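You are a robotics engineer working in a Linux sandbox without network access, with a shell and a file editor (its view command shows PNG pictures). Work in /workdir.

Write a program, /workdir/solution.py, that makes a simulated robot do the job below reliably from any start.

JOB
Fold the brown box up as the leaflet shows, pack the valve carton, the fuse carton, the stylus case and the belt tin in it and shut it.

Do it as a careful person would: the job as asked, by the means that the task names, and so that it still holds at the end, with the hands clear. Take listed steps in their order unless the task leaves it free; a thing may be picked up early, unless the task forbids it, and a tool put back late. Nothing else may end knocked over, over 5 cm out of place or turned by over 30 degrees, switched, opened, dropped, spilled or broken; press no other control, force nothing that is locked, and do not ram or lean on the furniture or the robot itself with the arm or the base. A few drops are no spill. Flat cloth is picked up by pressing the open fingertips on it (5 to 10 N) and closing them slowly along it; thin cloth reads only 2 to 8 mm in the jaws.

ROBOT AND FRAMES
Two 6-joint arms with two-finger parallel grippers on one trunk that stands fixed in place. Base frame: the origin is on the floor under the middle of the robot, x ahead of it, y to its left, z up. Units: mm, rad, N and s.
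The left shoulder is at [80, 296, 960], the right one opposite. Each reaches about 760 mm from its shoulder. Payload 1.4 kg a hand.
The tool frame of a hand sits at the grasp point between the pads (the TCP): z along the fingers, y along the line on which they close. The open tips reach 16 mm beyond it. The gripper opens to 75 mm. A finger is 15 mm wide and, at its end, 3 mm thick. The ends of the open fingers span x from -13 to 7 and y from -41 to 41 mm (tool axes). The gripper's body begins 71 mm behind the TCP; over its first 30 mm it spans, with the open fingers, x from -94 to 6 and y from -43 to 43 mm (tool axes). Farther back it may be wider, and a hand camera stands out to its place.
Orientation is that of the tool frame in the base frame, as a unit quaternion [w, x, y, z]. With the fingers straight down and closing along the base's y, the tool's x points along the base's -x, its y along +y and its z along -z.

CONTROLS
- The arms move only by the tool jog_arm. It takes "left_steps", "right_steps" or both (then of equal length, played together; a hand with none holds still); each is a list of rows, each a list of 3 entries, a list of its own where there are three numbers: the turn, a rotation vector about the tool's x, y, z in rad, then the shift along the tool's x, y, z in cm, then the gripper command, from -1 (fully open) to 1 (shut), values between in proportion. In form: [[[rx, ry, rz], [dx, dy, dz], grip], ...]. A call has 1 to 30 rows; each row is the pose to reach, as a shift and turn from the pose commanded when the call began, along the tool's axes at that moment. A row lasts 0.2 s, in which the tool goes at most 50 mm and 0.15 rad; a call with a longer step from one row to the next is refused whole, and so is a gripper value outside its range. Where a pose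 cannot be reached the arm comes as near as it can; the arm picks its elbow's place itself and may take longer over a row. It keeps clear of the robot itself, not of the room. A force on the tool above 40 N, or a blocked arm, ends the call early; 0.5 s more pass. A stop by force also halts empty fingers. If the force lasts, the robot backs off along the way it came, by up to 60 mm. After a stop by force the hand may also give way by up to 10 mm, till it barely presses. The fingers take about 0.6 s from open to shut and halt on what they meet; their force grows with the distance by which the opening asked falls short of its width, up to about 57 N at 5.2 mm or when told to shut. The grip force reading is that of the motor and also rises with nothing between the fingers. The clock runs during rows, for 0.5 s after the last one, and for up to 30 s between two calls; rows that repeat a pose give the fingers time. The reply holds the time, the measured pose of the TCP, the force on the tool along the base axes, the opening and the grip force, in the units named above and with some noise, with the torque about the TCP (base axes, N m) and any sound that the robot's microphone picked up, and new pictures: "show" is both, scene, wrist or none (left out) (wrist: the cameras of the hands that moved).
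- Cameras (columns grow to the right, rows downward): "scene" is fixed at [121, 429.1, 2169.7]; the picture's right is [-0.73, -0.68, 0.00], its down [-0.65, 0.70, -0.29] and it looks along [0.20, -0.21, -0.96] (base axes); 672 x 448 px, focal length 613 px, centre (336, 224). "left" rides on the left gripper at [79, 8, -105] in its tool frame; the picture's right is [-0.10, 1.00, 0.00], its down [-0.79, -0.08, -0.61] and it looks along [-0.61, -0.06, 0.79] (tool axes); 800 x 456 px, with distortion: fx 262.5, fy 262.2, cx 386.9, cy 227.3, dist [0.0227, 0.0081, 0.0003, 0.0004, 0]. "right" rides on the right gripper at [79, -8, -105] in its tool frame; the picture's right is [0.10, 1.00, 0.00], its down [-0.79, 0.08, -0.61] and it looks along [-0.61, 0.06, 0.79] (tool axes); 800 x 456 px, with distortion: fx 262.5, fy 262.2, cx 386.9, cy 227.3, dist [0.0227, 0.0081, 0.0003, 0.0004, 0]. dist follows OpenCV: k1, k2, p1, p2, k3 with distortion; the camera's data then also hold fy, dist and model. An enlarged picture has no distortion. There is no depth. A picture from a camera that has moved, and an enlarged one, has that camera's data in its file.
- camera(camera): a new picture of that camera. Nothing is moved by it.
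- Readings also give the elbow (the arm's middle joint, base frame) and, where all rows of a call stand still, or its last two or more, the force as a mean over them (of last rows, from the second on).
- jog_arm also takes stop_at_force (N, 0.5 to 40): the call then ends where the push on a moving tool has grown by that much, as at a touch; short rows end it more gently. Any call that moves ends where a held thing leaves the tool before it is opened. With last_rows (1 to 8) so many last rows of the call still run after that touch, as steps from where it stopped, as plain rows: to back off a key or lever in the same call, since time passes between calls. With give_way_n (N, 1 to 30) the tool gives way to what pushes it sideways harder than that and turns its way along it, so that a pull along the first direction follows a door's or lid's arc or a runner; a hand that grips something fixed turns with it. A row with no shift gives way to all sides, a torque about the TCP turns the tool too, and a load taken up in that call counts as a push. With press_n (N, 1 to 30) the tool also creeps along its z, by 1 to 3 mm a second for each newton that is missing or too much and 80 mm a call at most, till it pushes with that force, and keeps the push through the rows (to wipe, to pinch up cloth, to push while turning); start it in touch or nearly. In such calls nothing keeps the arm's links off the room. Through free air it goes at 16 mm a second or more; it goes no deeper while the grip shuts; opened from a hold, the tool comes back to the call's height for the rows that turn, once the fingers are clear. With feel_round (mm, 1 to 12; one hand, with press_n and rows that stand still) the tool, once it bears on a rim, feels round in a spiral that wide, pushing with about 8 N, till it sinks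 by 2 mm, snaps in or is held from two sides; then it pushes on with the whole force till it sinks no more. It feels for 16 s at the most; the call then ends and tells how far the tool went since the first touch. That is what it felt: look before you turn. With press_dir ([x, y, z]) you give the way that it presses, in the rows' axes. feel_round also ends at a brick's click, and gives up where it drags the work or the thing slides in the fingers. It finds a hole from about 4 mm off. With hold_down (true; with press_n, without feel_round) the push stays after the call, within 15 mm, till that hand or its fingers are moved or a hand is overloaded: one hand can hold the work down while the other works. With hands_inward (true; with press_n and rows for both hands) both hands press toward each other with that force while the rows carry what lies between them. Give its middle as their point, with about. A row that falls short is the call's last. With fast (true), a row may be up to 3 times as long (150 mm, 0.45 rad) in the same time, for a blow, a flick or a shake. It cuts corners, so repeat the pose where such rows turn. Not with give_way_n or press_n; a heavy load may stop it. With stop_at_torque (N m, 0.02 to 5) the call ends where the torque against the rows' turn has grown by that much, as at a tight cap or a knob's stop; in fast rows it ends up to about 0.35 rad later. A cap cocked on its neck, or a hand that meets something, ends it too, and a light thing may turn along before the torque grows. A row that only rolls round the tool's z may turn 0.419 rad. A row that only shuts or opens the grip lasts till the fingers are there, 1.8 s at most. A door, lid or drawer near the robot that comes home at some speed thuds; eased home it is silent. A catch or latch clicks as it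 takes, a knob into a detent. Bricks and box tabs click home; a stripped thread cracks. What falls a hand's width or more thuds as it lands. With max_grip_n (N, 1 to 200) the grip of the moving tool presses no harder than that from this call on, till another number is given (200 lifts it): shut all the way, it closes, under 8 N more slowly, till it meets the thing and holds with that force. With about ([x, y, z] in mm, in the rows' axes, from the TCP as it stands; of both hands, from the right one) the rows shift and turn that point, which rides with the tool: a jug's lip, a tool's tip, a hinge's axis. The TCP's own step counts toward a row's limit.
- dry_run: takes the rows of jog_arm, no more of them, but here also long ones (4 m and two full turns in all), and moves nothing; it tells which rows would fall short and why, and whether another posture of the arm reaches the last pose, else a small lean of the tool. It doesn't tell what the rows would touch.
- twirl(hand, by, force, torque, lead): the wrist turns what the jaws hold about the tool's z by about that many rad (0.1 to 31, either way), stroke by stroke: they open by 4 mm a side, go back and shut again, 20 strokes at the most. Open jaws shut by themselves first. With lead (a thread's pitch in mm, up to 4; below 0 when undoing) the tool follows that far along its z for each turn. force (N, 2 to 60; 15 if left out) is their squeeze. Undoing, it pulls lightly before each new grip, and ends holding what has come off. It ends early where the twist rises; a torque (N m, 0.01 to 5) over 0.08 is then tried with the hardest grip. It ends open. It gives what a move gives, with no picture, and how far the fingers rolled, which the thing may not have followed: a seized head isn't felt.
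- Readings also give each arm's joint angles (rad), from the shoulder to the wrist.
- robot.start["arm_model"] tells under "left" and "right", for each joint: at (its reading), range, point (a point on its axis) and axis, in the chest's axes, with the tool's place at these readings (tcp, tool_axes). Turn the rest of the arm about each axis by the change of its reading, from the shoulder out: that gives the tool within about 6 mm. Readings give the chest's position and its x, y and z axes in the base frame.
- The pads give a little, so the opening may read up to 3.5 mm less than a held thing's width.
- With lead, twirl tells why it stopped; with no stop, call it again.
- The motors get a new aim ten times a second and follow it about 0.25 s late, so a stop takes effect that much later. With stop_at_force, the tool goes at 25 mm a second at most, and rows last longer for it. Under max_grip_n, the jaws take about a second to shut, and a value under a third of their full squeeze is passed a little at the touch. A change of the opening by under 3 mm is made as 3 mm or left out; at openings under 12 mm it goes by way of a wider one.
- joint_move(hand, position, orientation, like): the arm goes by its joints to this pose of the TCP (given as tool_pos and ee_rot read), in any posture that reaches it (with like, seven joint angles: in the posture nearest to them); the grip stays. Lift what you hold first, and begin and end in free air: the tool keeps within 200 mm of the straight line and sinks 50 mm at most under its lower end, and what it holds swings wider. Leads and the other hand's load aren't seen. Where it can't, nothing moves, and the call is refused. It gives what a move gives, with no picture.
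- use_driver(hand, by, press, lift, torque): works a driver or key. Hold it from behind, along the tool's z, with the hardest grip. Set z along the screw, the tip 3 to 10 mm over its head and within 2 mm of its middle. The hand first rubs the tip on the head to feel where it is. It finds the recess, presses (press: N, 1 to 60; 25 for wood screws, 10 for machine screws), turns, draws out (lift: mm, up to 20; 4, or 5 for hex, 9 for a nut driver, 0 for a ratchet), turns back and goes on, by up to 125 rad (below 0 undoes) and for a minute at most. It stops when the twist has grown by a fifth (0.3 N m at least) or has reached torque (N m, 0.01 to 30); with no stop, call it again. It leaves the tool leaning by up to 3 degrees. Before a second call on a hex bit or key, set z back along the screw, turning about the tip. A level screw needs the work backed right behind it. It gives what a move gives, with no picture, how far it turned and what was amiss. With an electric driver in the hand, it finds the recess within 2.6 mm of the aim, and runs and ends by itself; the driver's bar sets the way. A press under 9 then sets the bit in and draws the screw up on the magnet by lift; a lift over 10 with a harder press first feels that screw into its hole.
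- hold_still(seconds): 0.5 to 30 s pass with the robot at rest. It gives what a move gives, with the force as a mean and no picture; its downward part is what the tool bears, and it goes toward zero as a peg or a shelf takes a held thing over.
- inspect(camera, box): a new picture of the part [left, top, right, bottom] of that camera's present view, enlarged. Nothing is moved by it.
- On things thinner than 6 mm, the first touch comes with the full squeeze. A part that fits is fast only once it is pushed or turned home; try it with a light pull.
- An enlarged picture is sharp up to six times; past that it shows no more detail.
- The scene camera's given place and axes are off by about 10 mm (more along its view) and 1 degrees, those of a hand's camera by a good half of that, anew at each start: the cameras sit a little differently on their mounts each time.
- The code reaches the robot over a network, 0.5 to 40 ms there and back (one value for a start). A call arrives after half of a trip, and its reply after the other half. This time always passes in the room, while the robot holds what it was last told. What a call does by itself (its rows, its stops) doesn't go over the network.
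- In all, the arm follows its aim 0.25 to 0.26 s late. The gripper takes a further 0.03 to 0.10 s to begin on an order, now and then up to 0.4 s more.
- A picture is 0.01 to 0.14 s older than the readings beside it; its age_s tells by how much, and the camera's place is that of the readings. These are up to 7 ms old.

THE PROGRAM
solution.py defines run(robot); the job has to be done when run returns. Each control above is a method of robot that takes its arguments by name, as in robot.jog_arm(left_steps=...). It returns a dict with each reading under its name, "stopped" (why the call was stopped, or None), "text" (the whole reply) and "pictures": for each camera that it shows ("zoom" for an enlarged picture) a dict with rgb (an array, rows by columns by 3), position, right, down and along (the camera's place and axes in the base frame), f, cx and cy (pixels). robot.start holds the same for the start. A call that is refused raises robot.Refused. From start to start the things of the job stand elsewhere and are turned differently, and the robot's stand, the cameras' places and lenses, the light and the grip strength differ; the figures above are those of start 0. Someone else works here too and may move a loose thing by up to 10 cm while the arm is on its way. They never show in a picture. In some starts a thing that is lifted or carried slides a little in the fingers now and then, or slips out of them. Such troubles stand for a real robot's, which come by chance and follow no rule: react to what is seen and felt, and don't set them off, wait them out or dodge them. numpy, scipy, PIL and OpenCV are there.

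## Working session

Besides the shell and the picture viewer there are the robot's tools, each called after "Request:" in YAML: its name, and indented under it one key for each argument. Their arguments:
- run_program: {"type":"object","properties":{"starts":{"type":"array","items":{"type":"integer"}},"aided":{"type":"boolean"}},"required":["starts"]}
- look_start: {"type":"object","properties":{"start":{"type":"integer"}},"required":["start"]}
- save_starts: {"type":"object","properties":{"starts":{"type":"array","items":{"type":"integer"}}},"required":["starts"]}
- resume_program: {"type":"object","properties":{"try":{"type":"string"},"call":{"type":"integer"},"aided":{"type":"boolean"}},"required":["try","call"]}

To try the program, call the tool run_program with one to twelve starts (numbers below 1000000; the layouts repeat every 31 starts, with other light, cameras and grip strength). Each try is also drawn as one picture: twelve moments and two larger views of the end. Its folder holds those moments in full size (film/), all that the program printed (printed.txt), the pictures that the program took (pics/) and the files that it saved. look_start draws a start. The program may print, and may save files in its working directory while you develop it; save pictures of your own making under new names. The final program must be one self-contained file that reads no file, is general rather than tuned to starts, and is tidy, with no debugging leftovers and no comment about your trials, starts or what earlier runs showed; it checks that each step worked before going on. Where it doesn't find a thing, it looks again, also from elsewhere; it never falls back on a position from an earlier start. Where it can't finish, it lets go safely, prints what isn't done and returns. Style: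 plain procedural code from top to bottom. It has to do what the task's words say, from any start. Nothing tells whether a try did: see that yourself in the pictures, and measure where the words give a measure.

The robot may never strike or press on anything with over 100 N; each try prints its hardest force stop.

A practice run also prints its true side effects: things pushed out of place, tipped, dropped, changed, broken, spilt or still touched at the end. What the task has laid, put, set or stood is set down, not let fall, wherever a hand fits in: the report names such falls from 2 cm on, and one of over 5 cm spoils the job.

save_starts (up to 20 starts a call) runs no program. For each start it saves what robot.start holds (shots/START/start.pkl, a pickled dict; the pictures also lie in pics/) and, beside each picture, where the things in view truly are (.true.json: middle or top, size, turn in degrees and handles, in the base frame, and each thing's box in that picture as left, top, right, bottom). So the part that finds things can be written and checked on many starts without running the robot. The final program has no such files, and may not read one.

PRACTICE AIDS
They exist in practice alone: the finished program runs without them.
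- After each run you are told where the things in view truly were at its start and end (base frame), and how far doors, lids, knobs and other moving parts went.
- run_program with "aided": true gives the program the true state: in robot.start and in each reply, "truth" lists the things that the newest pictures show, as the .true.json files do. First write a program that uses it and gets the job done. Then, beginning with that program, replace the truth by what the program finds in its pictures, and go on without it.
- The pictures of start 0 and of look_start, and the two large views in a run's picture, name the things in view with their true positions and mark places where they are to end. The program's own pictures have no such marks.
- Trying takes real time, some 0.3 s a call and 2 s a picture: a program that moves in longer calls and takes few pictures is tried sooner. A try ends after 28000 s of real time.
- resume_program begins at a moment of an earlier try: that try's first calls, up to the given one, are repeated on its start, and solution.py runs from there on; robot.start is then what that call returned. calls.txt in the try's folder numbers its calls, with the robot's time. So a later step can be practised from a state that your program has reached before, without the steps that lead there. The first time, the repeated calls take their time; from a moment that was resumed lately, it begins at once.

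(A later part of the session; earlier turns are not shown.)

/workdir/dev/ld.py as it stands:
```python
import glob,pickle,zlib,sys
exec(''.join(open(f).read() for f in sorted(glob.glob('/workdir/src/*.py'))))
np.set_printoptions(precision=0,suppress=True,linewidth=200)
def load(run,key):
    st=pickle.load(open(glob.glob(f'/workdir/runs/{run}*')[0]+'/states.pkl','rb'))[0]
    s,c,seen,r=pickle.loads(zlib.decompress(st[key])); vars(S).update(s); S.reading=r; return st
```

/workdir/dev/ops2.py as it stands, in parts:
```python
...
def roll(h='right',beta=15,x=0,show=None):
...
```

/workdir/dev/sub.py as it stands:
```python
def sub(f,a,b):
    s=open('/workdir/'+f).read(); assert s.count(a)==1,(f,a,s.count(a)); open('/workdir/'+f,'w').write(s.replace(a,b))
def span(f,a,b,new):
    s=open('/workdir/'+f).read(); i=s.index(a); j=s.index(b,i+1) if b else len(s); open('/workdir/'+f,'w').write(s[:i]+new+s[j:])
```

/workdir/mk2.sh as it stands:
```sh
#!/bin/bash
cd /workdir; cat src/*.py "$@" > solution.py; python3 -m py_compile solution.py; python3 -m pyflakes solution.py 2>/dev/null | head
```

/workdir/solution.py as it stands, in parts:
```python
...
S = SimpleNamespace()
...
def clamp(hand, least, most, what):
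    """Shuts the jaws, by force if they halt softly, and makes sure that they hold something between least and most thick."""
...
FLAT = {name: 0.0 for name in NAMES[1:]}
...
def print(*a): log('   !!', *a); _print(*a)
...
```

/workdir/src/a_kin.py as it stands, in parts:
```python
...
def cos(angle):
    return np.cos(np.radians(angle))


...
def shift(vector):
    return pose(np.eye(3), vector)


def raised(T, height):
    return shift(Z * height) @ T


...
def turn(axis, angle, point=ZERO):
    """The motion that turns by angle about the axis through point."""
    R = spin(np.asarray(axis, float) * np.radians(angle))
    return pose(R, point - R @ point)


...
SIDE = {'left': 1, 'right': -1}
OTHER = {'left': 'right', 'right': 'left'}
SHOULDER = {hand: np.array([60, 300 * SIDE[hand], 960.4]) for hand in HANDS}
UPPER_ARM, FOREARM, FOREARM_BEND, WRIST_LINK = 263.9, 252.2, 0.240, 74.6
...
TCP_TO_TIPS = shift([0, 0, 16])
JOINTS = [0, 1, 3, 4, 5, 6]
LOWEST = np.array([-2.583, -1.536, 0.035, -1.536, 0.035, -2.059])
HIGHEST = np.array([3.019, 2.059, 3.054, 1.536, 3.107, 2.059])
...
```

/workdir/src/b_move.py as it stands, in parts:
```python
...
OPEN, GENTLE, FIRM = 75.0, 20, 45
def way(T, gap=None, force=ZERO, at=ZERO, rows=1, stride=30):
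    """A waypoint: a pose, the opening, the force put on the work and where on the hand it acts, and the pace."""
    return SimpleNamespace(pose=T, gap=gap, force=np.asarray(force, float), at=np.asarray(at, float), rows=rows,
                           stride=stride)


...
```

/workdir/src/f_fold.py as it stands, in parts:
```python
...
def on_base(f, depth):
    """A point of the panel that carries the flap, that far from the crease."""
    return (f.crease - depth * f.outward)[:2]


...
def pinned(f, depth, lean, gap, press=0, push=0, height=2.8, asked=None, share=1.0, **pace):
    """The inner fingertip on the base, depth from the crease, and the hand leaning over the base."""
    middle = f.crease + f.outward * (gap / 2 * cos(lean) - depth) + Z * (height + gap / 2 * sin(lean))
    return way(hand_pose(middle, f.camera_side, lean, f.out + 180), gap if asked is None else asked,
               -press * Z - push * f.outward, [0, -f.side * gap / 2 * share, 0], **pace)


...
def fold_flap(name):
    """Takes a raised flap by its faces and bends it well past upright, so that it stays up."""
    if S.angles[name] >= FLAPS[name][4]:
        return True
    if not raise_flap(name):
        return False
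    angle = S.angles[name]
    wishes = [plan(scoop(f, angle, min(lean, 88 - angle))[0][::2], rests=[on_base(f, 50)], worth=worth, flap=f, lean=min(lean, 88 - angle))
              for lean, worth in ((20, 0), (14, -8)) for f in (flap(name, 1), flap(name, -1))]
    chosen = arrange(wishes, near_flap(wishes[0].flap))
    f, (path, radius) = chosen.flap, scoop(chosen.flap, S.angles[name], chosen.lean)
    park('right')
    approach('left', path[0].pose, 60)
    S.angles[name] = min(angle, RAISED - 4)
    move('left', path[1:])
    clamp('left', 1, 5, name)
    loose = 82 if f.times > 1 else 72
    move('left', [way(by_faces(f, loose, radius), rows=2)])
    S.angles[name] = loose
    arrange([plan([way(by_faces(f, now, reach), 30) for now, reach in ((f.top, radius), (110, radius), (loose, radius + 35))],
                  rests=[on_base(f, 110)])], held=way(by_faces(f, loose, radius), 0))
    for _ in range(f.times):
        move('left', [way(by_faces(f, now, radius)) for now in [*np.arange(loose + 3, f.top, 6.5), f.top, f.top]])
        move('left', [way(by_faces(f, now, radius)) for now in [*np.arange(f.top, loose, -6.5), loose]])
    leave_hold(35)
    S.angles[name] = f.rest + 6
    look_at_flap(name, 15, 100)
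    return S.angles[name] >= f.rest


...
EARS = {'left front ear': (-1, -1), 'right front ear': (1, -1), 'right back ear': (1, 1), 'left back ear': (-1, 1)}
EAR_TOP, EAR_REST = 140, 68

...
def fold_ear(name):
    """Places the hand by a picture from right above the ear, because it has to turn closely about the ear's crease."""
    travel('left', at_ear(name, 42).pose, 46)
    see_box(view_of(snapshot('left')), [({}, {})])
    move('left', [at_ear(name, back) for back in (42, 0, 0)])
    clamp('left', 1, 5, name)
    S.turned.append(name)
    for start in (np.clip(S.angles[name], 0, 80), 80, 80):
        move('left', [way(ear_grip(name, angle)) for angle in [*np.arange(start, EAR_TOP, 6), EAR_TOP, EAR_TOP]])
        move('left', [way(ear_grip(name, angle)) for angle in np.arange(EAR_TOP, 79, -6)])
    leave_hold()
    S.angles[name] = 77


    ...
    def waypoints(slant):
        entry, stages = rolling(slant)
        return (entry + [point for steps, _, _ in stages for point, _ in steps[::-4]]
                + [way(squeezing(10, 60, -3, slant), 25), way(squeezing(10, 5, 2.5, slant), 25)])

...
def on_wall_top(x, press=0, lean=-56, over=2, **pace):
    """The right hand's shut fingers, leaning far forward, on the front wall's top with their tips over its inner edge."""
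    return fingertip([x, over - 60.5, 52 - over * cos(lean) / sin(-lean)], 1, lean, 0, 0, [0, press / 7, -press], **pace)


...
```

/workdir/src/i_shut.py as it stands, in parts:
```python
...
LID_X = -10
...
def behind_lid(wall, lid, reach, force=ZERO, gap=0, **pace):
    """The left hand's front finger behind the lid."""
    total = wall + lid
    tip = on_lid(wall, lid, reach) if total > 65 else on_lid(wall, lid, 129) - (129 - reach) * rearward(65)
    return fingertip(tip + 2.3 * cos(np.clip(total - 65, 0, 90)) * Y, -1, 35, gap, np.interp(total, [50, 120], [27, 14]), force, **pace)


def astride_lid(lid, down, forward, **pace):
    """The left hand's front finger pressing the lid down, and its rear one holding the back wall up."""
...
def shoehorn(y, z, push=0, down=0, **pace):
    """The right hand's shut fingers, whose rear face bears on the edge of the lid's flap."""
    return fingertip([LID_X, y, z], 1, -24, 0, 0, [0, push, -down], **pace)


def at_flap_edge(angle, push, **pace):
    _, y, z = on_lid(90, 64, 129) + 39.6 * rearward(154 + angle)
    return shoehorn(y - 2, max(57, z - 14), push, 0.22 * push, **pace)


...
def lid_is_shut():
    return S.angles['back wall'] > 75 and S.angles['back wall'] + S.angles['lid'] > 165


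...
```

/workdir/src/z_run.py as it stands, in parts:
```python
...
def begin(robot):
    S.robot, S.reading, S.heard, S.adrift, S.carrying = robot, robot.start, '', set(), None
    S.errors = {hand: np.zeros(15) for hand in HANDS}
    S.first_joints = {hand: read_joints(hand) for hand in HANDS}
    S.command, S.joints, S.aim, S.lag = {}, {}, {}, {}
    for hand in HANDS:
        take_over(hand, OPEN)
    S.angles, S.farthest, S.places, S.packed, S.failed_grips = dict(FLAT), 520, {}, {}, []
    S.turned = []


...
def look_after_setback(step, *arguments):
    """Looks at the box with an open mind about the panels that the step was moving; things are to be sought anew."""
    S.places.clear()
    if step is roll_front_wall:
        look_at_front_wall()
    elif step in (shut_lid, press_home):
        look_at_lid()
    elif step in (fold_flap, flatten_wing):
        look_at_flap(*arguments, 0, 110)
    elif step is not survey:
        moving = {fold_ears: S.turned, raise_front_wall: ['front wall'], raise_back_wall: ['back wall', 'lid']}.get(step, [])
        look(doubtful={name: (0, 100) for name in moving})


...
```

```bash
cd /workdir && cat src/g_things.py src/h_pack.py src/i_shut.py
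```

```text
# ---------------------------------------------------------------- finding the things to be packed

BOARD, FLOOR = 10.0, 2.8


def rising(value, low, high):
    return np.clip((value - low) / (high - low), 0, 1)


def blueness(r, g, b):
    return rising((b - np.maximum(r, g)) / b, 0.08, 0.22)


def greenness(r, g, b):
    return rising((g - np.maximum(r, b)) / g, 0.06, 0.2)


def redness(r, g, b):
    return rising((r - 3 * g + 2 * b) / r, 0.1, 0.35) * rising(1 - b / r, 0.1, 0.25)


def yellowness(r, g, b):
    """Told against the wood and the card round it, since bright light makes these yellowish too."""
    yellow = g / r - 0.3 * b / g
    ground = np.clip(np.median(np.r_[yellow[(b < 0.87 * g) & (g < r)], 0.6]), 0.56, 0.72)
    return rising(yellow - ground, 0.06, 0.13) * rising(b / g, 0.98, 0.92) * rising(g / r, 1.28, 1.18)


def whiteness(r, g, b):
    """Told against most of what is in view; this is how labels and the bare underside of a tin look."""
    palest = np.min([r, g, b], 0)
    usual = np.median(palest[palest > 0.07]) if (palest > 0.07).any() else 1
    return rising(palest / np.max([r, g, b], 0), 0.62, 0.75) * rising(palest / usual, 1.25, 1.5)


def thing(length, width, height, hue, spot=None, play=11, labelled=False, rim=0):
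    """A thing goes to its spot in the box, lengthwise along y and with that much play.

    A labelled thing has a white end, and rim is the width of a bare rim round its coloured top.
    """
    return SimpleNamespace(length=length, width=width, height=height, hue=hue, spot=spot, play=play, labelled=labelled,
                           rim=rim, round=length == width)


THINGS = {'valve carton': thing(68, 24, 24, blueness, (-55, 4), play=20, labelled=True),
          'fuse carton': thing(68, 24, 24, greenness, (55, 4), play=20, labelled=True),
          'stylus case': thing(42, 30, 20, redness, (0, -21)),
          'belt tin': thing(47, 47, 19, yellowness, (0, 36), rim=2.5)}


def from_above(view, middle, height, reach, cell):
    """The level plane at that height round middle as the view shows it: colours against the mat's, and where it shows."""
    x, y = np.mgrid[-reach:reach + 1:cell, -reach:reach + 1:cell]
    cells = np.dstack([x + middle[0], y + middle[1], 0.0 * x + TABLE + height])
    pixels = project(view, moved(inverse(view.pose), cells)).astype('f4')
    colours = (cv2.remap(cv2.GaussianBlur(view.rgb, (0, 0), 0.6), pixels, None, cv2.INTER_LINEAR) + 6) / S.grey[view.hand]
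    steep = unit(view.pose[:3, 3] - cells)[..., 2] > 0.45
    return cells, colours.astype('f4'), (lookup(view.room, pixels) > 3) & steep


def outside_of(item, x, y):
    """How far points, given along and across a thing, lie outside its outline."""
    if item.round:
        return np.hypot(x, y) - item.length / 2 + 0.5
    return np.maximum(abs(x) - item.length / 2, abs(y) - item.width / 2)


def outlines(item, yaw, eye):
    """How far the cells round a thing's top lie outside that top, and outside all of it as seen from eye."""
    x, y = np.mgrid[-60:61, -60:61].astype('f4')
    levels = [(x + (x - eye[0]) * depth / eye[2], y + (y - eye[1]) * depth / eye[2]) for depth in np.linspace(0, item.height, 5)]
    outside = np.array([outside_of(item, u * cos(yaw) + v * sin(yaw), v * cos(yaw) - u * sin(yaw)) for u, v in levels])
    return outside[0] + item.rim, outside.min(0)


def pattern(off_top, off_thing):
    """Weights for a thing's top and against what lies round it."""
    rim, core, ring = (off_top > -4) & (off_top < 0), off_top <= -4, (off_thing > 0.5) & (off_thing < 7)
    return np.dstack([0.6 * rim / rim.sum() + 0.4 * core / core.sum(), -1.6 * ring / ring.sum()]).astype('f4')


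def level_under(view, place):
    """How high what a thing stands on is: the box's floor, the board, or the table; None where too little shows."""
    if (abs(moved(inverse(S.box), [*place[:2], TABLE])[:2]) < [95, 68]).all():
        return FLOOR
    cells, colours, shows = from_above(view, place, BOARD, 60, 3)
    r, g, b = colours[shows & (np.linalg.norm(cells - place, axis=2) > 44)].T
    if len(r) < 650:
        return None
    return BOARD if np.mean(r > 1.25 * b) > 0.3 else 0.0


def match_thing(view, item, place, level):
    """How well a thing near place matches the view at best, and the pose of its underside then.

    A match counts less on the green mat, which holds other work in like colours, and where a label is lacking.
    """
    cells, colours, shows = from_above(view, place, level + item.height, 88, 1)
    (r, g, b), palest = colours.transpose(2, 0, 1), colours.min(2)
    pale = rising(palest / colours.max(2), 0.62, 0.75)
    white = pale * rising(palest / np.median(palest[shows]), 1.25, 1.5)
    label = np.maximum(white, 0.7 * pale * rising(g / r, 1.06, 1.02) * (item.labelled and level > 0))
    likeness = np.where(shows, np.maximum(item.hue(r, g, b), [label, white]), 0.3).transpose(1, 2, 0).astype('f4')
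    score, middle, yaw = -np.inf, place, 0
    for turns in ([0], [0]) if item.round else (range(0, 180, 10), range(-8, 9, 2)):
        score, eye = -np.inf, view.pose[:3, 3] - [*middle[:2], cells[0, 0, 2]]
        for tried in yaw + np.array(turns):
            scores = cv2.matchTemplate(likeness, pattern(*outlines(item, tried, eye)), cv2.TM_CCORR)
            if scores.max() > score:
                score, yaw, (row, column) = scores.max(), tried, np.unravel_index(scores.argmax(), scores.shape)
        middle = cells[row + 60, column + 60]
    (off_top, off_thing), window = outlines(item, yaw, eye), np.s_[row:row + 121, column:column + 121]
    on_green = np.where(shows, g > 1.1 * np.maximum(r, b), 0.3)[window][abs(off_thing - 10) < 8].mean()
    unlabelled = item.labelled and (label * shows)[window][off_top < 0].mean() < 0.1
    return score - 0.35 * max(rising(on_green, 0.12, 0.3), unlabelled), raised(on_table(*middle[:2], yaw), level)


def sightings(view, item, middle, reach, look_of):
    """Each place round middle that stands out by that look, as how well it matches and the pose of its underside."""
    cells, colours, shows = from_above(view, middle, BOARD + item.height, reach, 2)
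    hue, found = (look_of(*colours.transpose(2, 0, 1)) * shows).astype('f4'), []
    stands_out = cv2.GaussianBlur(hue, (0, 0), 5) - cv2.GaussianBlur(hue, (0, 0), 20)
    while stands_out.max() > 0.22 and len(found) < 5:
        place = cells[np.unravel_index(stands_out.argmax(), hue.shape)]
        stands_out[np.linalg.norm(cells - place, axis=2) < 40] = 0
        level = level_under(view, place)
        if level is None:
            continue
        score, T = match_thing(view, item, place, level)
        if not item.round and score < match_thing(view, thing(39, 39, 30, item.hue), place, level)[0]:
            score = 0
        found.append((score, T))
    return found


# ---------------------------------------------------------------- packing

GRIP_HEIGHT, HOVER, LOW, OVER_WALLS = 12.0, 55.0, 58.0, 82.0
LOOKOUTS = [((450, -180), 0, 240), ((520, -130), 50, 170), ((380, -150), -50, 170), ((540, -280), -40, 170),
            ((360, -290), 40, 170), ((420, 20), 0, 230)]


def spot_thing(view, name, middle, reach):
    """Notes where the thing lies, if the view shows it."""
    item, taken = THINGS[name], [(S.box @ T)[:2, 3] for T in S.packed.values()]
    for look_of in (item.hue, whiteness) if item.round else (item.hue,):
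        for score, T in sorted(sightings(view, item, middle, reach, look_of), key=lambda sighting: -sighting[0]):
            if score > 0.54 and all(np.linalg.norm(T[:2, 3] - place) > 28 for place in taken):
                S.places[name] = T
                return True
    return False


def search_for(name):
    """Looks for a thing round where it was last seen, and then over the board and the box from several places."""
    near = [(S.places.pop(name)[:2, 3], 0, 170)] if name in S.places else []
    for middle, roll, height in near + LOOKOUTS + [(S.box[:2, 3], 0, 200)]:
        T = viewpoint('right', np.r_[middle, TABLE], roll, height=max(height, clear_height()))
        if T is not None:
            travel('right', T, OPEN, frame=WORLD)
            view = view_of(snapshot('right'))
            for other in THINGS:
                if other not in S.places and other not in S.packed:
                    spot_thing(view, other, middle, 280)
            if name in S.places:
                return
    raise Setback(f'the {name} was not found')


def grip_margin(name, T, gap):
    """The margin, of reach and of room, that the open hand has when it comes down to T."""
    corners = moved(T, np.vstack(hand_parts(gap)[:3] + [CAMERA]))
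    margins_ = [200 * (joints_for('right', raised(T, height))[1] - 0.02) for height in (0, HOVER)]
    margins_.append(min(off_fixtures(corners), AMPLE))
    low = moved(T, [(x, sign * (gap / 2 + 5), -12) for x in (-18, -6, 6) for sign in (-1, 1)])
    for other, place in [*S.places.items(), *((other, S.box @ T) for other, T in S.packed.items())]:
        if other != name:
            margins_.append(4 * outside_of(THINGS[other], *moved(inverse(place), low)[:, :2].T).min())
    if min(margins_) > -10:
        margins_.append(4 * room_round(inverse(S.box) @ T, gap))
    return min(margins_)


def gripping(place, camera_side, lean, slant):
    """The hand with its pads on the middle of a thing that stands at place."""
    T = hand_pose(place + Z * (GRIP_HEIGHT + 0.25 * abs(lean)), camera_side, lean, camera_side + 90)
    return slanted(T, slant) @ shift([0, 0, 5 / cos(slant)])


def choose_grip(name, liked):
    """The best grip, in the thing's frame: across it, or by its ends where its sides are shut in; a failed one counts less."""
    item, best = THINGS[name], SimpleNamespace(worth=-np.inf)
    kinds = [(item.width, range(0, 360, 30 if item.round else 180), 0)] + [(item.length, (90, 270), 45)] * (not item.round)
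    for (span, sides, extra), lean, slant in product(kinds, (0, -10, 10, -20, 20), (0, 14, 28, 38, 48, -12)):
        gap, cost = min(OPEN, span + 22), extra + 0.8 * abs(lean) + 0.25 * abs(slant - liked) + 8 * (abs(slant - liked) > 15)
        for side in sides:
            if best.worth < AMPLE - cost and span / 2 * sin(abs(lean)) + 0.25 * abs(lean) < item.height - 12:
                T = gripping(ZERO, side, lean, slant)
                margin = grip_margin(name, S.places[name] @ T, gap)
                failures = sum(steps_needed(S.places[name] @ T, failed, 25, 0.2) == 1 for failed in S.failed_grips)
                worth = margin - cost - 50 * (margin < 1) - 12 * failures
                if worth > best.worth:
                    best = SimpleNamespace(worth=worth, margin=margin, pose=T, slant=slant, span=span, gap=gap)
    if best.margin < -5:
        raise Setback(f'the {name} lies where the hand cannot take it')
    return best


def set_aside(name, T):
    """Moves a thing that the hand holds by its ends at T a little to where the fingers can get to its sides."""
    place, gap = S.places[name], THINGS[name].width + 22
    step = max((shift(side * 24 * place[:3, 1]) for side in (-1, 1)), key=lambda step: max(
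        grip_margin(name, step @ place @ gripping(ZERO, side, 0, slant), gap) for side in (0, 180) for slant in (0, 28)))
    move('right', [way(raised(T, 14), stride=8)], frame=WORLD)
    set_down(step @ T)
    S.places[name] = step @ place


def pick_up(name, liked):
    """Hovers over the thing until a picture shows it right under the hand, and takes it; gives the hand's slant."""
    item = THINGS[name]
    for _ in range(7):
        if name not in S.places:
            search_for(name)
        before, grip = S.places[name], choose_grip(name, liked)
        travel('right', eased('right', raised(before @ grip.pose, HOVER + 1.6 * max(0, grip.slant - 20))), OPEN, 85, WORLD)
        if not spot_thing(view_of(snapshot('right')), name, before[:2, 3], 130):
            S.failed_grips.append(before @ grip.pose)
            search_for(name)
            continue
        x, y, yaw = planar(inverse(before) @ S.places[name])
        yaw = 0 if item.round else (yaw + 90) % 180 - 90
        if np.hypot(x, y) < 14 and abs(yaw) < 15:
            T = raised(before @ shift([x, y, 0]) @ turn(Z, yaw) @ grip.pose, S.places[name][2, 3] - before[2, 3])
            S.failed_grips.append(T)
            move('right', [way(raised(T, 35), grip.gap, stride=12), way(raised(T, 24), rows=3), way(T, stride=8), way(T)], frame=WORLD)
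            S.carrying = T
            clamp('right', grip.span - 5, grip.span + 1.5, name)
            S.failed_grips.clear()
            if grip.span == item.width:
                return grip.slant
            set_aside(name, T)
    raise Setback(f'the {name} was not where it had been seen')


def off_walls(T):
    """How far outside the box's walls a pose lies."""
    return (abs(moved(inverse(S.box), T[:3, 3])[:2]) - [97, 69]).max()


def carry_to(goal, height):
    """Takes what the right hand holds to above goal: low, at that height only near the box, and in over its front wall."""
    def lifted(T):
        return eased('right', raised(T, TABLE + np.interp(off_walls(T), [60, 110], [height, LOW]) - T[2, 3]))

    stations = [S.aim['right'].pose, goal]
    if off_walls(stations[0]) > 40 and off_walls(goal) < 0:
        x, y, _ = moved(inverse(S.box), goal[:3, 3])
        stations.insert(1, shift(S.box[:3, :3] @ [-0.6 * x, -100 - y, 0]) @ goal)
    path = [lifted(stations[0])]
    for station in stations[1:]:
        first, last = (joints_for('right', T)[0] for T in (path[-1], lifted(station)))
        count = int(abs(last - first).max() / 0.09) + 1
        path += [lifted(tips_at('right', first + (last - first) * k / count)) for k in range(1, count + 1)]
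    move('right', [way(path[0], stride=12)] + [way(T, stride=22) for T in path[1:]] + [way(path[-1])], frame=WORLD)


def set_down(T):
    """Lowers what the right hand holds until it bears on what is under it, and lets go of it."""
    move('right', [way(raised(T, 14), stride=12), way(raised(T, -3), stride=4), way(raised(T, -3))], frame=WORLD)
    S.carrying = None
    let_go('right', min(OPEN, opening('right') + 14))
    move('right', [way(raised(T, 22), stride=10), way(eased('right', raised(T, HOVER + 8)), stride=15)], frame=WORLD)


def placing(name, slant):
    """The hand over a thing's spot, its camera toward the front, slanted no more than the front wall allows."""
    x, y = THINGS[name].spot
    return gripping(np.array([x, y, FLOOR]), 270, 0, min(slant, 40 + y / 2))


def pack(name):
    """Puts one thing in its spot in the box, and makes sure by a picture that it lies there."""
    wanted = [other for other in THINGS if other not in S.packed]
    wish = arrange([plan(right=[way(raised(placing(other, slant), up), 40) for other in wanted for up in (0, 55)],
                         rests=[(x, y) for x in (-54, 54) for y in (-30, 30)], worth=worth, slant=slant)
                    for slant, worth in ((14, 0), (28, -5), (38, -12))])
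    park('left')
    item, slant = THINGS[name], pick_up(name, wish.slant)
    T = placing(name, wish.slant)
    for more in (0, 10, 20):
        goal = S.box @ T
        carry_to(goal, OVER_WALLS + more + item.length / 2 * abs(sin(slant - wish.slant)))
        if not see_box(view_of(snapshot('right')), [({}, {})]):
            raise Setback('the box was not made out from above it')
        if np.linalg.norm((S.box @ T - goal)[:3, 3]) < 12:
            break
    move('right', [way(raised(T, aim('right')[2, 3] - T[2, 3]), rows=2)])
    set_down(S.box @ T)
    set_jaws('right', OPEN, 2)
    S.places[name] = raised(S.box @ shift([*item.spot, 0]) @ turn(Z, 90), FLOOR)
    if not spot_thing(view_of(snapshot('right')), name, S.places[name][:2, 3], 130):
        search_for(name)
    x, y, yaw = planar(inverse(S.box) @ S.places[name])
    if abs(x - item.spot[0]) < 11 and abs(y - item.spot[1]) < item.play and (item.round or abs(cos(yaw)) < 0.4):
        S.packed[name] = inverse(S.box) @ S.places.pop(name)
    return name in S.packed


# ---------------------------------------------------------------- shutting the lid

LID_X = -10


def rearward(angle):
    return np.array([0, cos(angle), sin(angle)])


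def on_lid(wall, lid, reach):
    """The point of the lid's outer face that lies reach from its crease."""
    return [LID_X, 69, HALF_CARD] + 48 * rearward(wall) + reach * rearward(wall + lid) - HALF_CARD * rearward(wall + lid + 90)


def behind_lid(wall, lid, reach, force=ZERO, gap=0, **pace):
    """The left hand's front finger behind the lid."""
    total = wall + lid
    tip = on_lid(wall, lid, reach) if total > 65 else on_lid(wall, lid, 129) - (129 - reach) * rearward(65)
    return fingertip(tip + 2.3 * cos(np.clip(total - 65, 0, 90)) * Y, -1, 35, gap, np.interp(total, [50, 120], [27, 14]), force, **pace)


def astride_lid(lid, down, forward, **pace):
    """The left hand's front finger pressing the lid down, and its rear one holding the back wall up."""
    tip = on_lid(90, lid, 50)
    _, back, up = np.array([LID_X, 71.5, 38]) - tip
    point = fingertip(tip, -1, atan2(-up, back), np.hypot(back, up), 14, [0, -forward, -down], **pace)
    point.at = point.at * (down - forward) / (down + forward + 1e-6)
    return point


def shoehorn(y, z, push=0, down=0, **pace):
    """The right hand's shut fingers, whose rear face bears on the edge of the lid's flap."""
    return fingertip([LID_X, y, z], 1, -24, 0, 0, [0, push, -down], **pace)


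def at_flap_edge(angle, push, **pace):
    _, y, z = on_lid(90, 64, 129) + 39.6 * rearward(154 + angle)
    return shoehorn(y - 2, max(57, z - 14), push, 0.22 * push, **pace)


def look_at_lid():
    shut = {'back wall': 88, 'lid': 94, 'lid flap': 88, 'left lid wing': 90, 'right lid wing': 90, 'left back ear': 89,
            'right back ear': 89}
    ajar = [({'back wall': wall, 'lid': lid, 'lid flap': 62}, {'lid': (lid - 20, lid + 15), 'lid flap': (30, 90)})
            for wall, lid in ((33, 20), (48, 35), (52, 52))]
    look(guesses=[(shut, {})] + ajar)


def lid_is_shut():
    return S.angles['back wall'] > 75 and S.angles['back wall'] + S.angles['lid'] > 165


def shut_lid():
    """The left hand brings the lid over and presses it down while the right one guides its flap in behind the front wall."""
    if lid_is_shut():
        return True
    wall, lid = S.angles['back wall'], S.angles['lid']
    reach = np.interp(wall + lid, [50, 120], [105, 76])
    first = shift(22 * rearward(max(wall + lid, 90) - 90)) @ behind_lid(wall, lid, reach).pose
    arrange([plan([way(first, 0), way(backed_out(first, 50), 0), behind_lid(62, 24, 90), behind_lid(90, 30, 76), astride_lid(58, 0, 0), astride_lid(86, 0, 0)],
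                  [on_wall_top(LID_X), way(raised(on_wall_top(LID_X).pose, 25), 0), shoehorn(-118, 75), shoehorn(-48, 38), shoehorn(-80, 100)],
                  [(LID_X, -69), (LID_X, 69)])])
    approach('left', backed_out(first, 50), 0)
    move('left', [way(first, stride=15)])
    T = on_wall_top(LID_X).pose
    travel('right', raised(T, 25), 0, 100)
    move('right', [way(raised(T, 8), rows=2), way(T, rows=3), on_wall_top(LID_X, 4, rows=2), on_wall_top(LID_X, 15, rows=5)])
    half = max(30, min(lid, 55))
    move('left', [behind_lid(a, b, far, force * rearward(max(a + b, 65) + 100))
                  for a, b, far, force in ramp(14, (wall, 90), (lid, half), (reach, 76), (1.5, 2.6))])
    move('left', [behind_lid(90, b, far, force * rearward(way_), gap)
                  for b, far, force, way_, gap in ramp(10, (half, 58), (76, 50), (2.6, 4.2), (190 + half, 268), (0, 60))]
         + [astride_lid(58, 4.2, 0, rows=3)])
    move('right', [way(T, rows=4), way(raised(T, 7), rows=2), way(shift([0, -55, 14]) @ T, stride=15),
                   way(shift([0, -30, 0]) @ at_flap_edge(46, 0).pose, rows=2), way(shift([0, -16, 0]) @ at_flap_edge(46, 0).pose, rows=2)])
    tuck = list(zip(range(46, 95, 8), (1, 2, 3, 3.8, 4.4, 4.8, 5.2)))
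    play([astride_lid(60, 4.2, 0.7 * push, rows=2) for _, push in tuck], [at_flap_edge(angle, push, rows=2) for angle, push in tuck])
    play([astride_lid(64, 5.5, 4, rows=4), astride_lid(70, 9, 4, rows=4)], [shoehorn(-49, 56, 5.5, rows=4), shoehorn(-48, 39, 5.5, rows=4)])
    play([astride_lid(76, 15, 3, rows=4), astride_lid(82, 19, 1, rows=4)], [shoehorn(-50, 39, 4, rows=4), shoehorn(-53, 42, 1, rows=4)])
    play([astride_lid(86, 16, 0, rows=4), astride_lid(90, 12, 3, rows=4)], [shoehorn(-62, 58, rows=4), shoehorn(-80, 100, rows=4)])
    move('left', [way(aim('left'), rows=5), way(raised(aim('left'), 90), stride=10)])
    look_at_lid()
    return lid_is_shut()



def press_home():
    """Presses the front wall's tabs and the lid's front home once more, and feels whether the lid lies level."""
    press_wall_top([(LID_X, 2)])
    touch = shoehorn(-40, 48).pose
    move('right', [way(raised(touch, 25)), way(raised(touch, 8), rows=2), shoehorn(-40, 48, down=2, rows=4), way(touch, force=-2 * Z, rows=2)])
    height = true_pose('right')[2, 3] - TABLE
    move('right', [way(raised(touch, 40))])
    return height < 56
```

```bash
cd /workdir && cat > /tmp/ed.py <<'E'
exec(open('dev/sub.py').read())
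sub('src/f_fold.py', """    clamp('left', 1, 5, name)
    S.turned.append(name)
""", """    try:
        clamp('left', 1, 5, name)
    except Setback:
        if name in S.turned and S.angles[name] < 30:
            # An ear that has been turned, and is not out where it seemed to be, stands folded.
            S.turned.remove(name)
            S.angles[name] = EAR_FOLDED
        raise
    S.turned.add(name)
""")
sub('src/f_fold.py', "    S.angles[name] = 77\n", "    S.angles[name] = EAR_FOLDED\n")
sub('src/f_fold.py', "EAR_TOP, EAR_REST = 140, 68", "EAR_TOP, EAR_FOLDED, EAR_REST = 140, 77, 68")
sub('src/z_run.py', """    S.angles, S.farthest, S.places, S.packed, S.failed_grips = dict(FLAT), 520, {}, {}, []
    S.turned = []
""", """    S.angles, S.turned, S.farthest = dict(FLAT), set(), 520
    S.places, S.packed, S.failed_grips = {}, {}, []
""")
sub('src/z_run.py', "moving = {fold_ears: S.turned,", "moving = {fold_ears: sorted(S.turned),")
sub('src/i_shut.py', "    return lid_is_shut()\n\n\n\ndef press_home", "    return lid_is_shut()\n\n\ndef press_home")
import glob
files = sorted(glob.glob('src/*.py'))
for f in files:
    t = open(f).read().rstrip('\n') + '\n'
    open(f, 'w').write(t + ('\n\n' if f != files[-1] else ''))
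E
python3 /tmp/ed.py && ./mk2.sh && cat > /tmp/unused.py <<'E'
import ast,re,collections
src=open('/workdir/solution.py').read(); t=ast.parse(src)
loads=collections.Counter(n.id for n in ast.walk(t) if isinstance(n,ast.Name) and isinstance(n.ctx,ast.Load))
for n in t.body:
    names=[]
    if isinstance(n,ast.FunctionDef): names=[n.name]
    elif isinstance(n,ast.Assign): names=[x.id for tg in n.targets for x in ast.walk(tg) if isinstance(x,ast.Name)]
    elif isinstance(n,(ast.Import,ast.ImportFrom)): names=[a.asname or a.name for a in n.names]
    for x in names:
        if not loads[x]: print('unused',x)
for f in ast.walk(t):
    if isinstance(f,ast.FunctionDef):
        l={n.id for n in ast.walk(f) if isinstance(n,ast.Name) and isinstance(n.ctx,ast.Load)}
        s={n.id for n in ast.walk(f) if isinstance(n,ast.Name) and isinstance(n.ctx,ast.Store)}|{a.arg for a in f.args.args}
        if s-l-{'_'}: print(f.name,'unused locals',s-l-{'_'})
at=collections.defaultdict(set)
for n in ast.walk(t):
    if isinstance(n,ast.Attribute) and isinstance(n.value,ast.Name) and n.value.id=='S': at[n.attr].add(type(n.ctx).__name__)
print({k:v for k,v in at.items() if len(v)<2})
print(max(len(l) for l in src.split('\n')), sum(len(l)>130 for l in src.split('\n')), len(src.split('\n')), '\n\n\n\n' in src)
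print([ (i+1) for i,l in enumerate(src.split('\n')) if len(l)>135])
E
python3 /tmp/unused.py; grep -n "truth\|open(\|pickle\|savez\|imwrite" solution.py
```

```text
unused OTHER
unused JOINTS
unused run
level_under unused locals {'g'}
{}
159 31 2223 True
[645, 1315, 1375, 1404, 1454, 1534, 1582, 1701, 1702, 2048, 2089, 2090, 2104, 2107, 2108, 2119]
```

```bash
cd /workdir && grep -n "OTHER\|\bJOINTS\b" dev/hooks.py dev/x_*.py dev/ld.py dev/mkres.py | head; python3 - <<'E'
src=open('/workdir/solution.py').read()
L=src.split('\n')
for i,l in enumerate(L):
    if len(l)>130: print(i+1,len(l),l)
    if i>2 and L[i]==L[i-1]==L[i-2]=='': print('blank',i+1, L[i+1])
E
```

```text
317 134     reply = ask('jog_arm', max_grip_n=grip if S.carrying is None else GENTLE, **{hand + '_steps': own for hand, own in steps.items()})
645 136     score = np.where(edges.clear, np.maximum(0.8 * outline + 0.3 * shading, 0.5 * shading), np.where(edges.crease, 0.25, 0.6) * shading)
801 132         other = min((solve_calibration(shots, fingertips, k) for k in range(1, len(shots))), key=lambda fit: fit.cost, default=best)
861 131             shot = sight_blank(hand, [(80, 10, 8) if len(own) < 2 else (24, 4, 4), (140, 40, 10)], 0.6 if len(shots) < 4 else 0.45)
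903 132     step = np.nanmean(np.nan_to_num(np.roll(brown, 2, 0) + np.roll(brown, 4, 0) - np.roll(brown, -2, 0) - np.roll(brown, -4, 0)), 1)
1201 132         grips += [(hand_pose([0, 10, 2.8], 180, lean, 180) @ turn(Z, roll), OPEN, None) for lean in (0, 15, 30) for roll in (0, 90)]
1206 134             best = max(best, (share * (1 if side else 0.6), min(margin, AMPLE) - rank, share, T, side), key=lambda option: option[:2])
1315 140              + [pinned(f, depth, -2.5, gap - 5, force, 3, share=0.5, rows=rows) for force, rows in ((11, 2), (11, 5), (press, 3))], grip=35)
1318 135          + [pinching(tilt + 1, press - 3, rows=2), pinned(f, depth, tilt, gap, 9, rows=2), pinned(f, depth, tilt - 8, OPEN, 7, rows=3),
1375 139     wishes = [plan(scoop(f, angle, min(lean, 88 - angle))[0][::2], rests=[on_base(f, 50)], worth=worth, flap=f, lean=min(lean, 88 - angle))
1404 145     down += [pinned_to(f, depth, 25 * cos(now) + 1.4 * sin(now), 1.4 + 25 * sin(now) - 1.4 * cos(now), press, push=4) for now in (130, 140, 150)]
1454 136     return way(backed_out(ear_grip(name, np.clip(S.angles[name], 0, 80), S.angles[name.split()[0] + ' side'] + 2), back), 46, stride=12)
1534 140         return [fingertip([5, y, z], -1, -50, OPEN, slant, stride=9) for y, z in ((-192, 45), (-190, 18), (-172, 16), (-125, 6), (-103, 6))]
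1582 142     across = [step(on_inner_wall(90, 90, inner, reach), -15, 50, push) for inner, reach, push in ((5, 21, 145), (10, 28, 150), (25, 28, 190))]
1629 131     slant = arrange([plan([holding_side(), way(backed_out(holding_side(78).pose, 42), 36)], waypoints(slant), [(-70, 0), (0, -69)],
1657 133                          rests=[(x, -69) for x, _ in places], worth=worth, lean=lean) for lean, worth in ((-56, 0), (-45, -5))]).lean
1662 135         move('right', [way(raised(T, 14), stride=15), way(T, rows=3)] + [on_wall_top(x, 23, lean, over, rows=rows) for rows in (8, 3)])
1690 131     slant = arrange([plan([tipped(angle, slant) for angle in (tip, 0, tip / 2)] + [way(backed_out(tipped(0, slant).pose, 42), 40)],
1701 140     move('left', [tipped(angle, slant, max(0, angle / 4 - 10)) for angle in [*range(tip, 0, -6), 0]] + [way(upright, force=-4 * Z, rows=4)])
1702 144     move('left', [way(turn(X, -lean, [0, -65.5, 30]) @ upright, force=-16 * Z, rows=rows) for lean, rows in ((0, 5), (8, 5), (16, 5), (16, 2))])
blank 1852 
blank 1853 # ---------------------------------------------------------------- packing
1954 135             move('right', [way(raised(T, 35), grip.gap, stride=12), way(raised(T, 24), rows=3), way(T, stride=8), way(T)], frame=WORLD)
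blank 2028 
blank 2029 # ---------------------------------------------------------------- shutting the lid
2048 136     return fingertip(tip + 2.3 * cos(np.clip(total - 65, 0, 90)) * Y, -1, 35, gap, np.interp(total, [50, 120], [27, 14]), force, **pace)
2089 159     arrange([plan([way(first, 0), way(backed_out(first, 50), 0), behind_lid(62, 24, 90), behind_lid(90, 30, 76), astride_lid(58, 0, 0), astride_lid(86, 0, 0)],
2090 143                   [on_wall_top(LID_X), way(raised(on_wall_top(LID_X).pose, 25), 0), shoehorn(-118, 75), shoehorn(-48, 38), shoehorn(-80, 100)],
2104 139                    way(shift([0, -30, 0]) @ at_flap_edge(46, 0).pose, rows=2), way(shift([0, -16, 0]) @ at_flap_edge(46, 0).pose, rows=2)])
2106 133     play([astride_lid(60, 4.2, 0.7 * push, rows=2) for _, push in tuck], [at_flap_edge(angle, push, rows=2) for angle, push in tuck])
2107 140     play([astride_lid(64, 5.5, 4, rows=4), astride_lid(70, 9, 4, rows=4)], [shoehorn(-49, 56, 5.5, rows=4), shoehorn(-48, 39, 5.5, rows=4)])
2108 136     play([astride_lid(76, 15, 3, rows=4), astride_lid(82, 19, 1, rows=4)], [shoehorn(-50, 39, 4, rows=4), shoehorn(-53, 42, 1, rows=4)])
2109 131     play([astride_lid(86, 16, 0, rows=4), astride_lid(90, 12, 3, rows=4)], [shoehorn(-62, 58, rows=4), shoehorn(-80, 100, rows=4)])
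2119 143     move('right', [way(raised(touch, 25)), way(raised(touch, 8), rows=2), shoehorn(-40, 48, down=2, rows=4), way(touch, force=-2 * Z, rows=2)])
2178 133         moving = {fold_ears: sorted(S.turned), raise_front_wall: ['front wall'], raise_back_wall: ['back wall', 'lid']}.get(step, [])
```

```bash
cd /workdir && cat > /tmp/ed.py <<'E'
exec(open('dev/sub.py').read())
import glob, ast, re
files = sorted(glob.glob('src/*.py'))
sub('src/a_kin.py', "OTHER = {'left': 'right', 'right': 'left'}\n", "")
sub('src/a_kin.py', "JOINTS = [0, 1, 3, 4, 5, 6]\n", "")
sub('src/g_things.py', "    r, g, b = colours[shows & (np.linalg.norm(cells - place, axis=2) > 44)].T", "    r, _, b = colours[shows & (np.linalg.norm(cells - place, axis=2) > 44)].T")
before = ast.dump(ast.parse(''.join(open(f).read() for f in files)))
def brk(f, head, tail, indent):
    """break the line between head and tail"""
    t = open('src/' + f).read()
    assert t.count(head + ' ' + tail) == 1, (f, head, tail, t.count(head + ' ' + tail))
    open('src/' + f, 'w').write(t.replace(head + ' ' + tail, head + '\n' + ' ' * indent + tail))
brk('b_move.py', "if S.carrying is None else GENTLE,", "**{hand", 16)
brk('c_box.py', "0.3 * shading, 0.5 * shading),", "np.where(edges.crease", 21)
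brk('d_survey.py', "for k in range(1, len(shots))),", "key=lambda", 20)
brk('d_survey.py', "else (24, 4, 4), (140, 40, 10)],", "0.6 if", 31)
brk('d_survey.py', "+ np.roll(brown, 4, 0)", "- np.roll(brown, -2", 36)
brk('e_plan.py', "@ turn(Z, roll), OPEN, None)", "for lean", 18)
brk('e_plan.py', "- rank, share, T, side),", "key=lambda", 23)
brk('f_fold.py', "force, 3, share=0.5, rows=rows)", "for force, rows", 16)
sub('src/f_fold.py', """rows=2), pinned(f, depth, tilt - 8, OPEN, 7, rows=3),
            pinned(f, depth, -2.5, OPEN, 6, share=0.5, rows=4)]""", """rows=2),
            pinned(f, depth, tilt - 8, OPEN, 7, rows=3), pinned(f, depth, -2.5, OPEN, 6, share=0.5, rows=4)]""")
brk('f_fold.py', "rests=[on_base(f, 50)], worth=worth,", "flap=f, lean", 19)
brk('f_fold.py', "1.4 * cos(now), press, push=4)", "for now", 13)
brk('f_fold.py', "+ ' side'] + 2), back),", "46, stride", 15)
brk('f_fold.py', "OPEN, slant, stride=9)", "for y, z", 16)
brk('f_fold.py', "inner, reach), -15, 50, push)", "for inner", 14)
sub('src/f_fold.py', """waypoints(slant), [(-70, 0), (0, -69)],
                          worth, slant=slant) for slant, worth in""", """waypoints(slant),
                          [(-70, 0), (0, -69)], worth, slant=slant)
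                     for slant, worth in""")
brk('f_fold.py', "worth=worth, lean=lean)", "for lean, worth in ((-56", 20)
brk('f_fold.py', "stride=15), way(T, rows=3)]", "+ [on_wall_top", 13)
brk('f_fold.py', "for angle in (tip, 0, tip / 2)]", "+ [way(backed", 26)
brk('f_fold.py', "for angle in [*range(tip, 0, -6), 0]]", "+ [way(upright", 9)
brk('f_fold.py', "force=-16 * Z, rows=rows)", "for lean, rows", 18)
brk('h_pack.py', "way(raised(T, 24), rows=3),", "way(T, stride=8)", 27)
brk('i_shut.py', "* Y, -1, 35, gap,", "np.interp", 21)
brk('i_shut.py', "behind_lid(62, 24, 90), behind_lid(90, 30, 76),", "astride_lid(58, 0, 0)", 19)
brk('i_shut.py', "on_wall_top(LID_X).pose, 25), 0),", "shoehorn(-118", 19)
brk('i_shut.py', "at_flap_edge(46, 0).pose, rows=2),", "way(shift([0, -16", 19)
brk('i_shut.py', "for _, push in tuck],", "[at_flap_edge", 9)
brk('i_shut.py', "astride_lid(70, 9, 4, rows=4)],", "[shoehorn", 9)
brk('i_shut.py', "astride_lid(82, 19, 1, rows=4)],", "[shoehorn", 9)
brk('i_shut.py', "astride_lid(90, 12, 3, rows=4)],", "[shoehorn", 9)
brk('i_shut.py', "way(raised(touch, 8), rows=2),", "shoehorn(-40, 48, down", 19)
brk('z_run.py', "raise_front_wall: ['front wall'],", "raise_back_wall", 18)
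for f in files:
    t = re.sub(r'\n{4,}', '\n\n\n', open(f).read().lstrip('\n'))
    open(f, 'w').write(t)
print(before == ast.dump(ast.parse(''.join(open(f).read() for f in files))))
E
python3 /tmp/ed.py && ./mk2.sh && python3 /tmp/unused.py && cp -r src bak/src_2155 && md5sum solution.py && python3 - <<'E'
import random
random.seed(20261226)
# new start numbers, one for each layout in a shuffled order
lay=list(range(31)); random.shuffle(lay)
print([31*random.randrange(2000,32000)+l for l in lay]); print(lay)
E
```

```text
True
unused run
{}
130 0 2247 False
[]
3b3703372aaa817e01c1ca7a17c2a2dc  solution.py
[150196, 964273, 924233, 556706, 618547, 246223, 602930, 598124, 604114, 596478, 597881, 863567, 897757, 197555, 661678, 178610, 287613, 217595, 137797, 873499, 751779, 350626, 285674, 73514, 74000, 65342, 935015, 608743, 830419, 794891, 957936]
[1, 18, 30, 8, 4, 21, 11, 10, 17, 7, 15, 0, 28, 23, 14, 19, 26, 6, 2, 12, 29, 16, 9, 13, 3, 25, 24, 27, 22, 20, 5]
```

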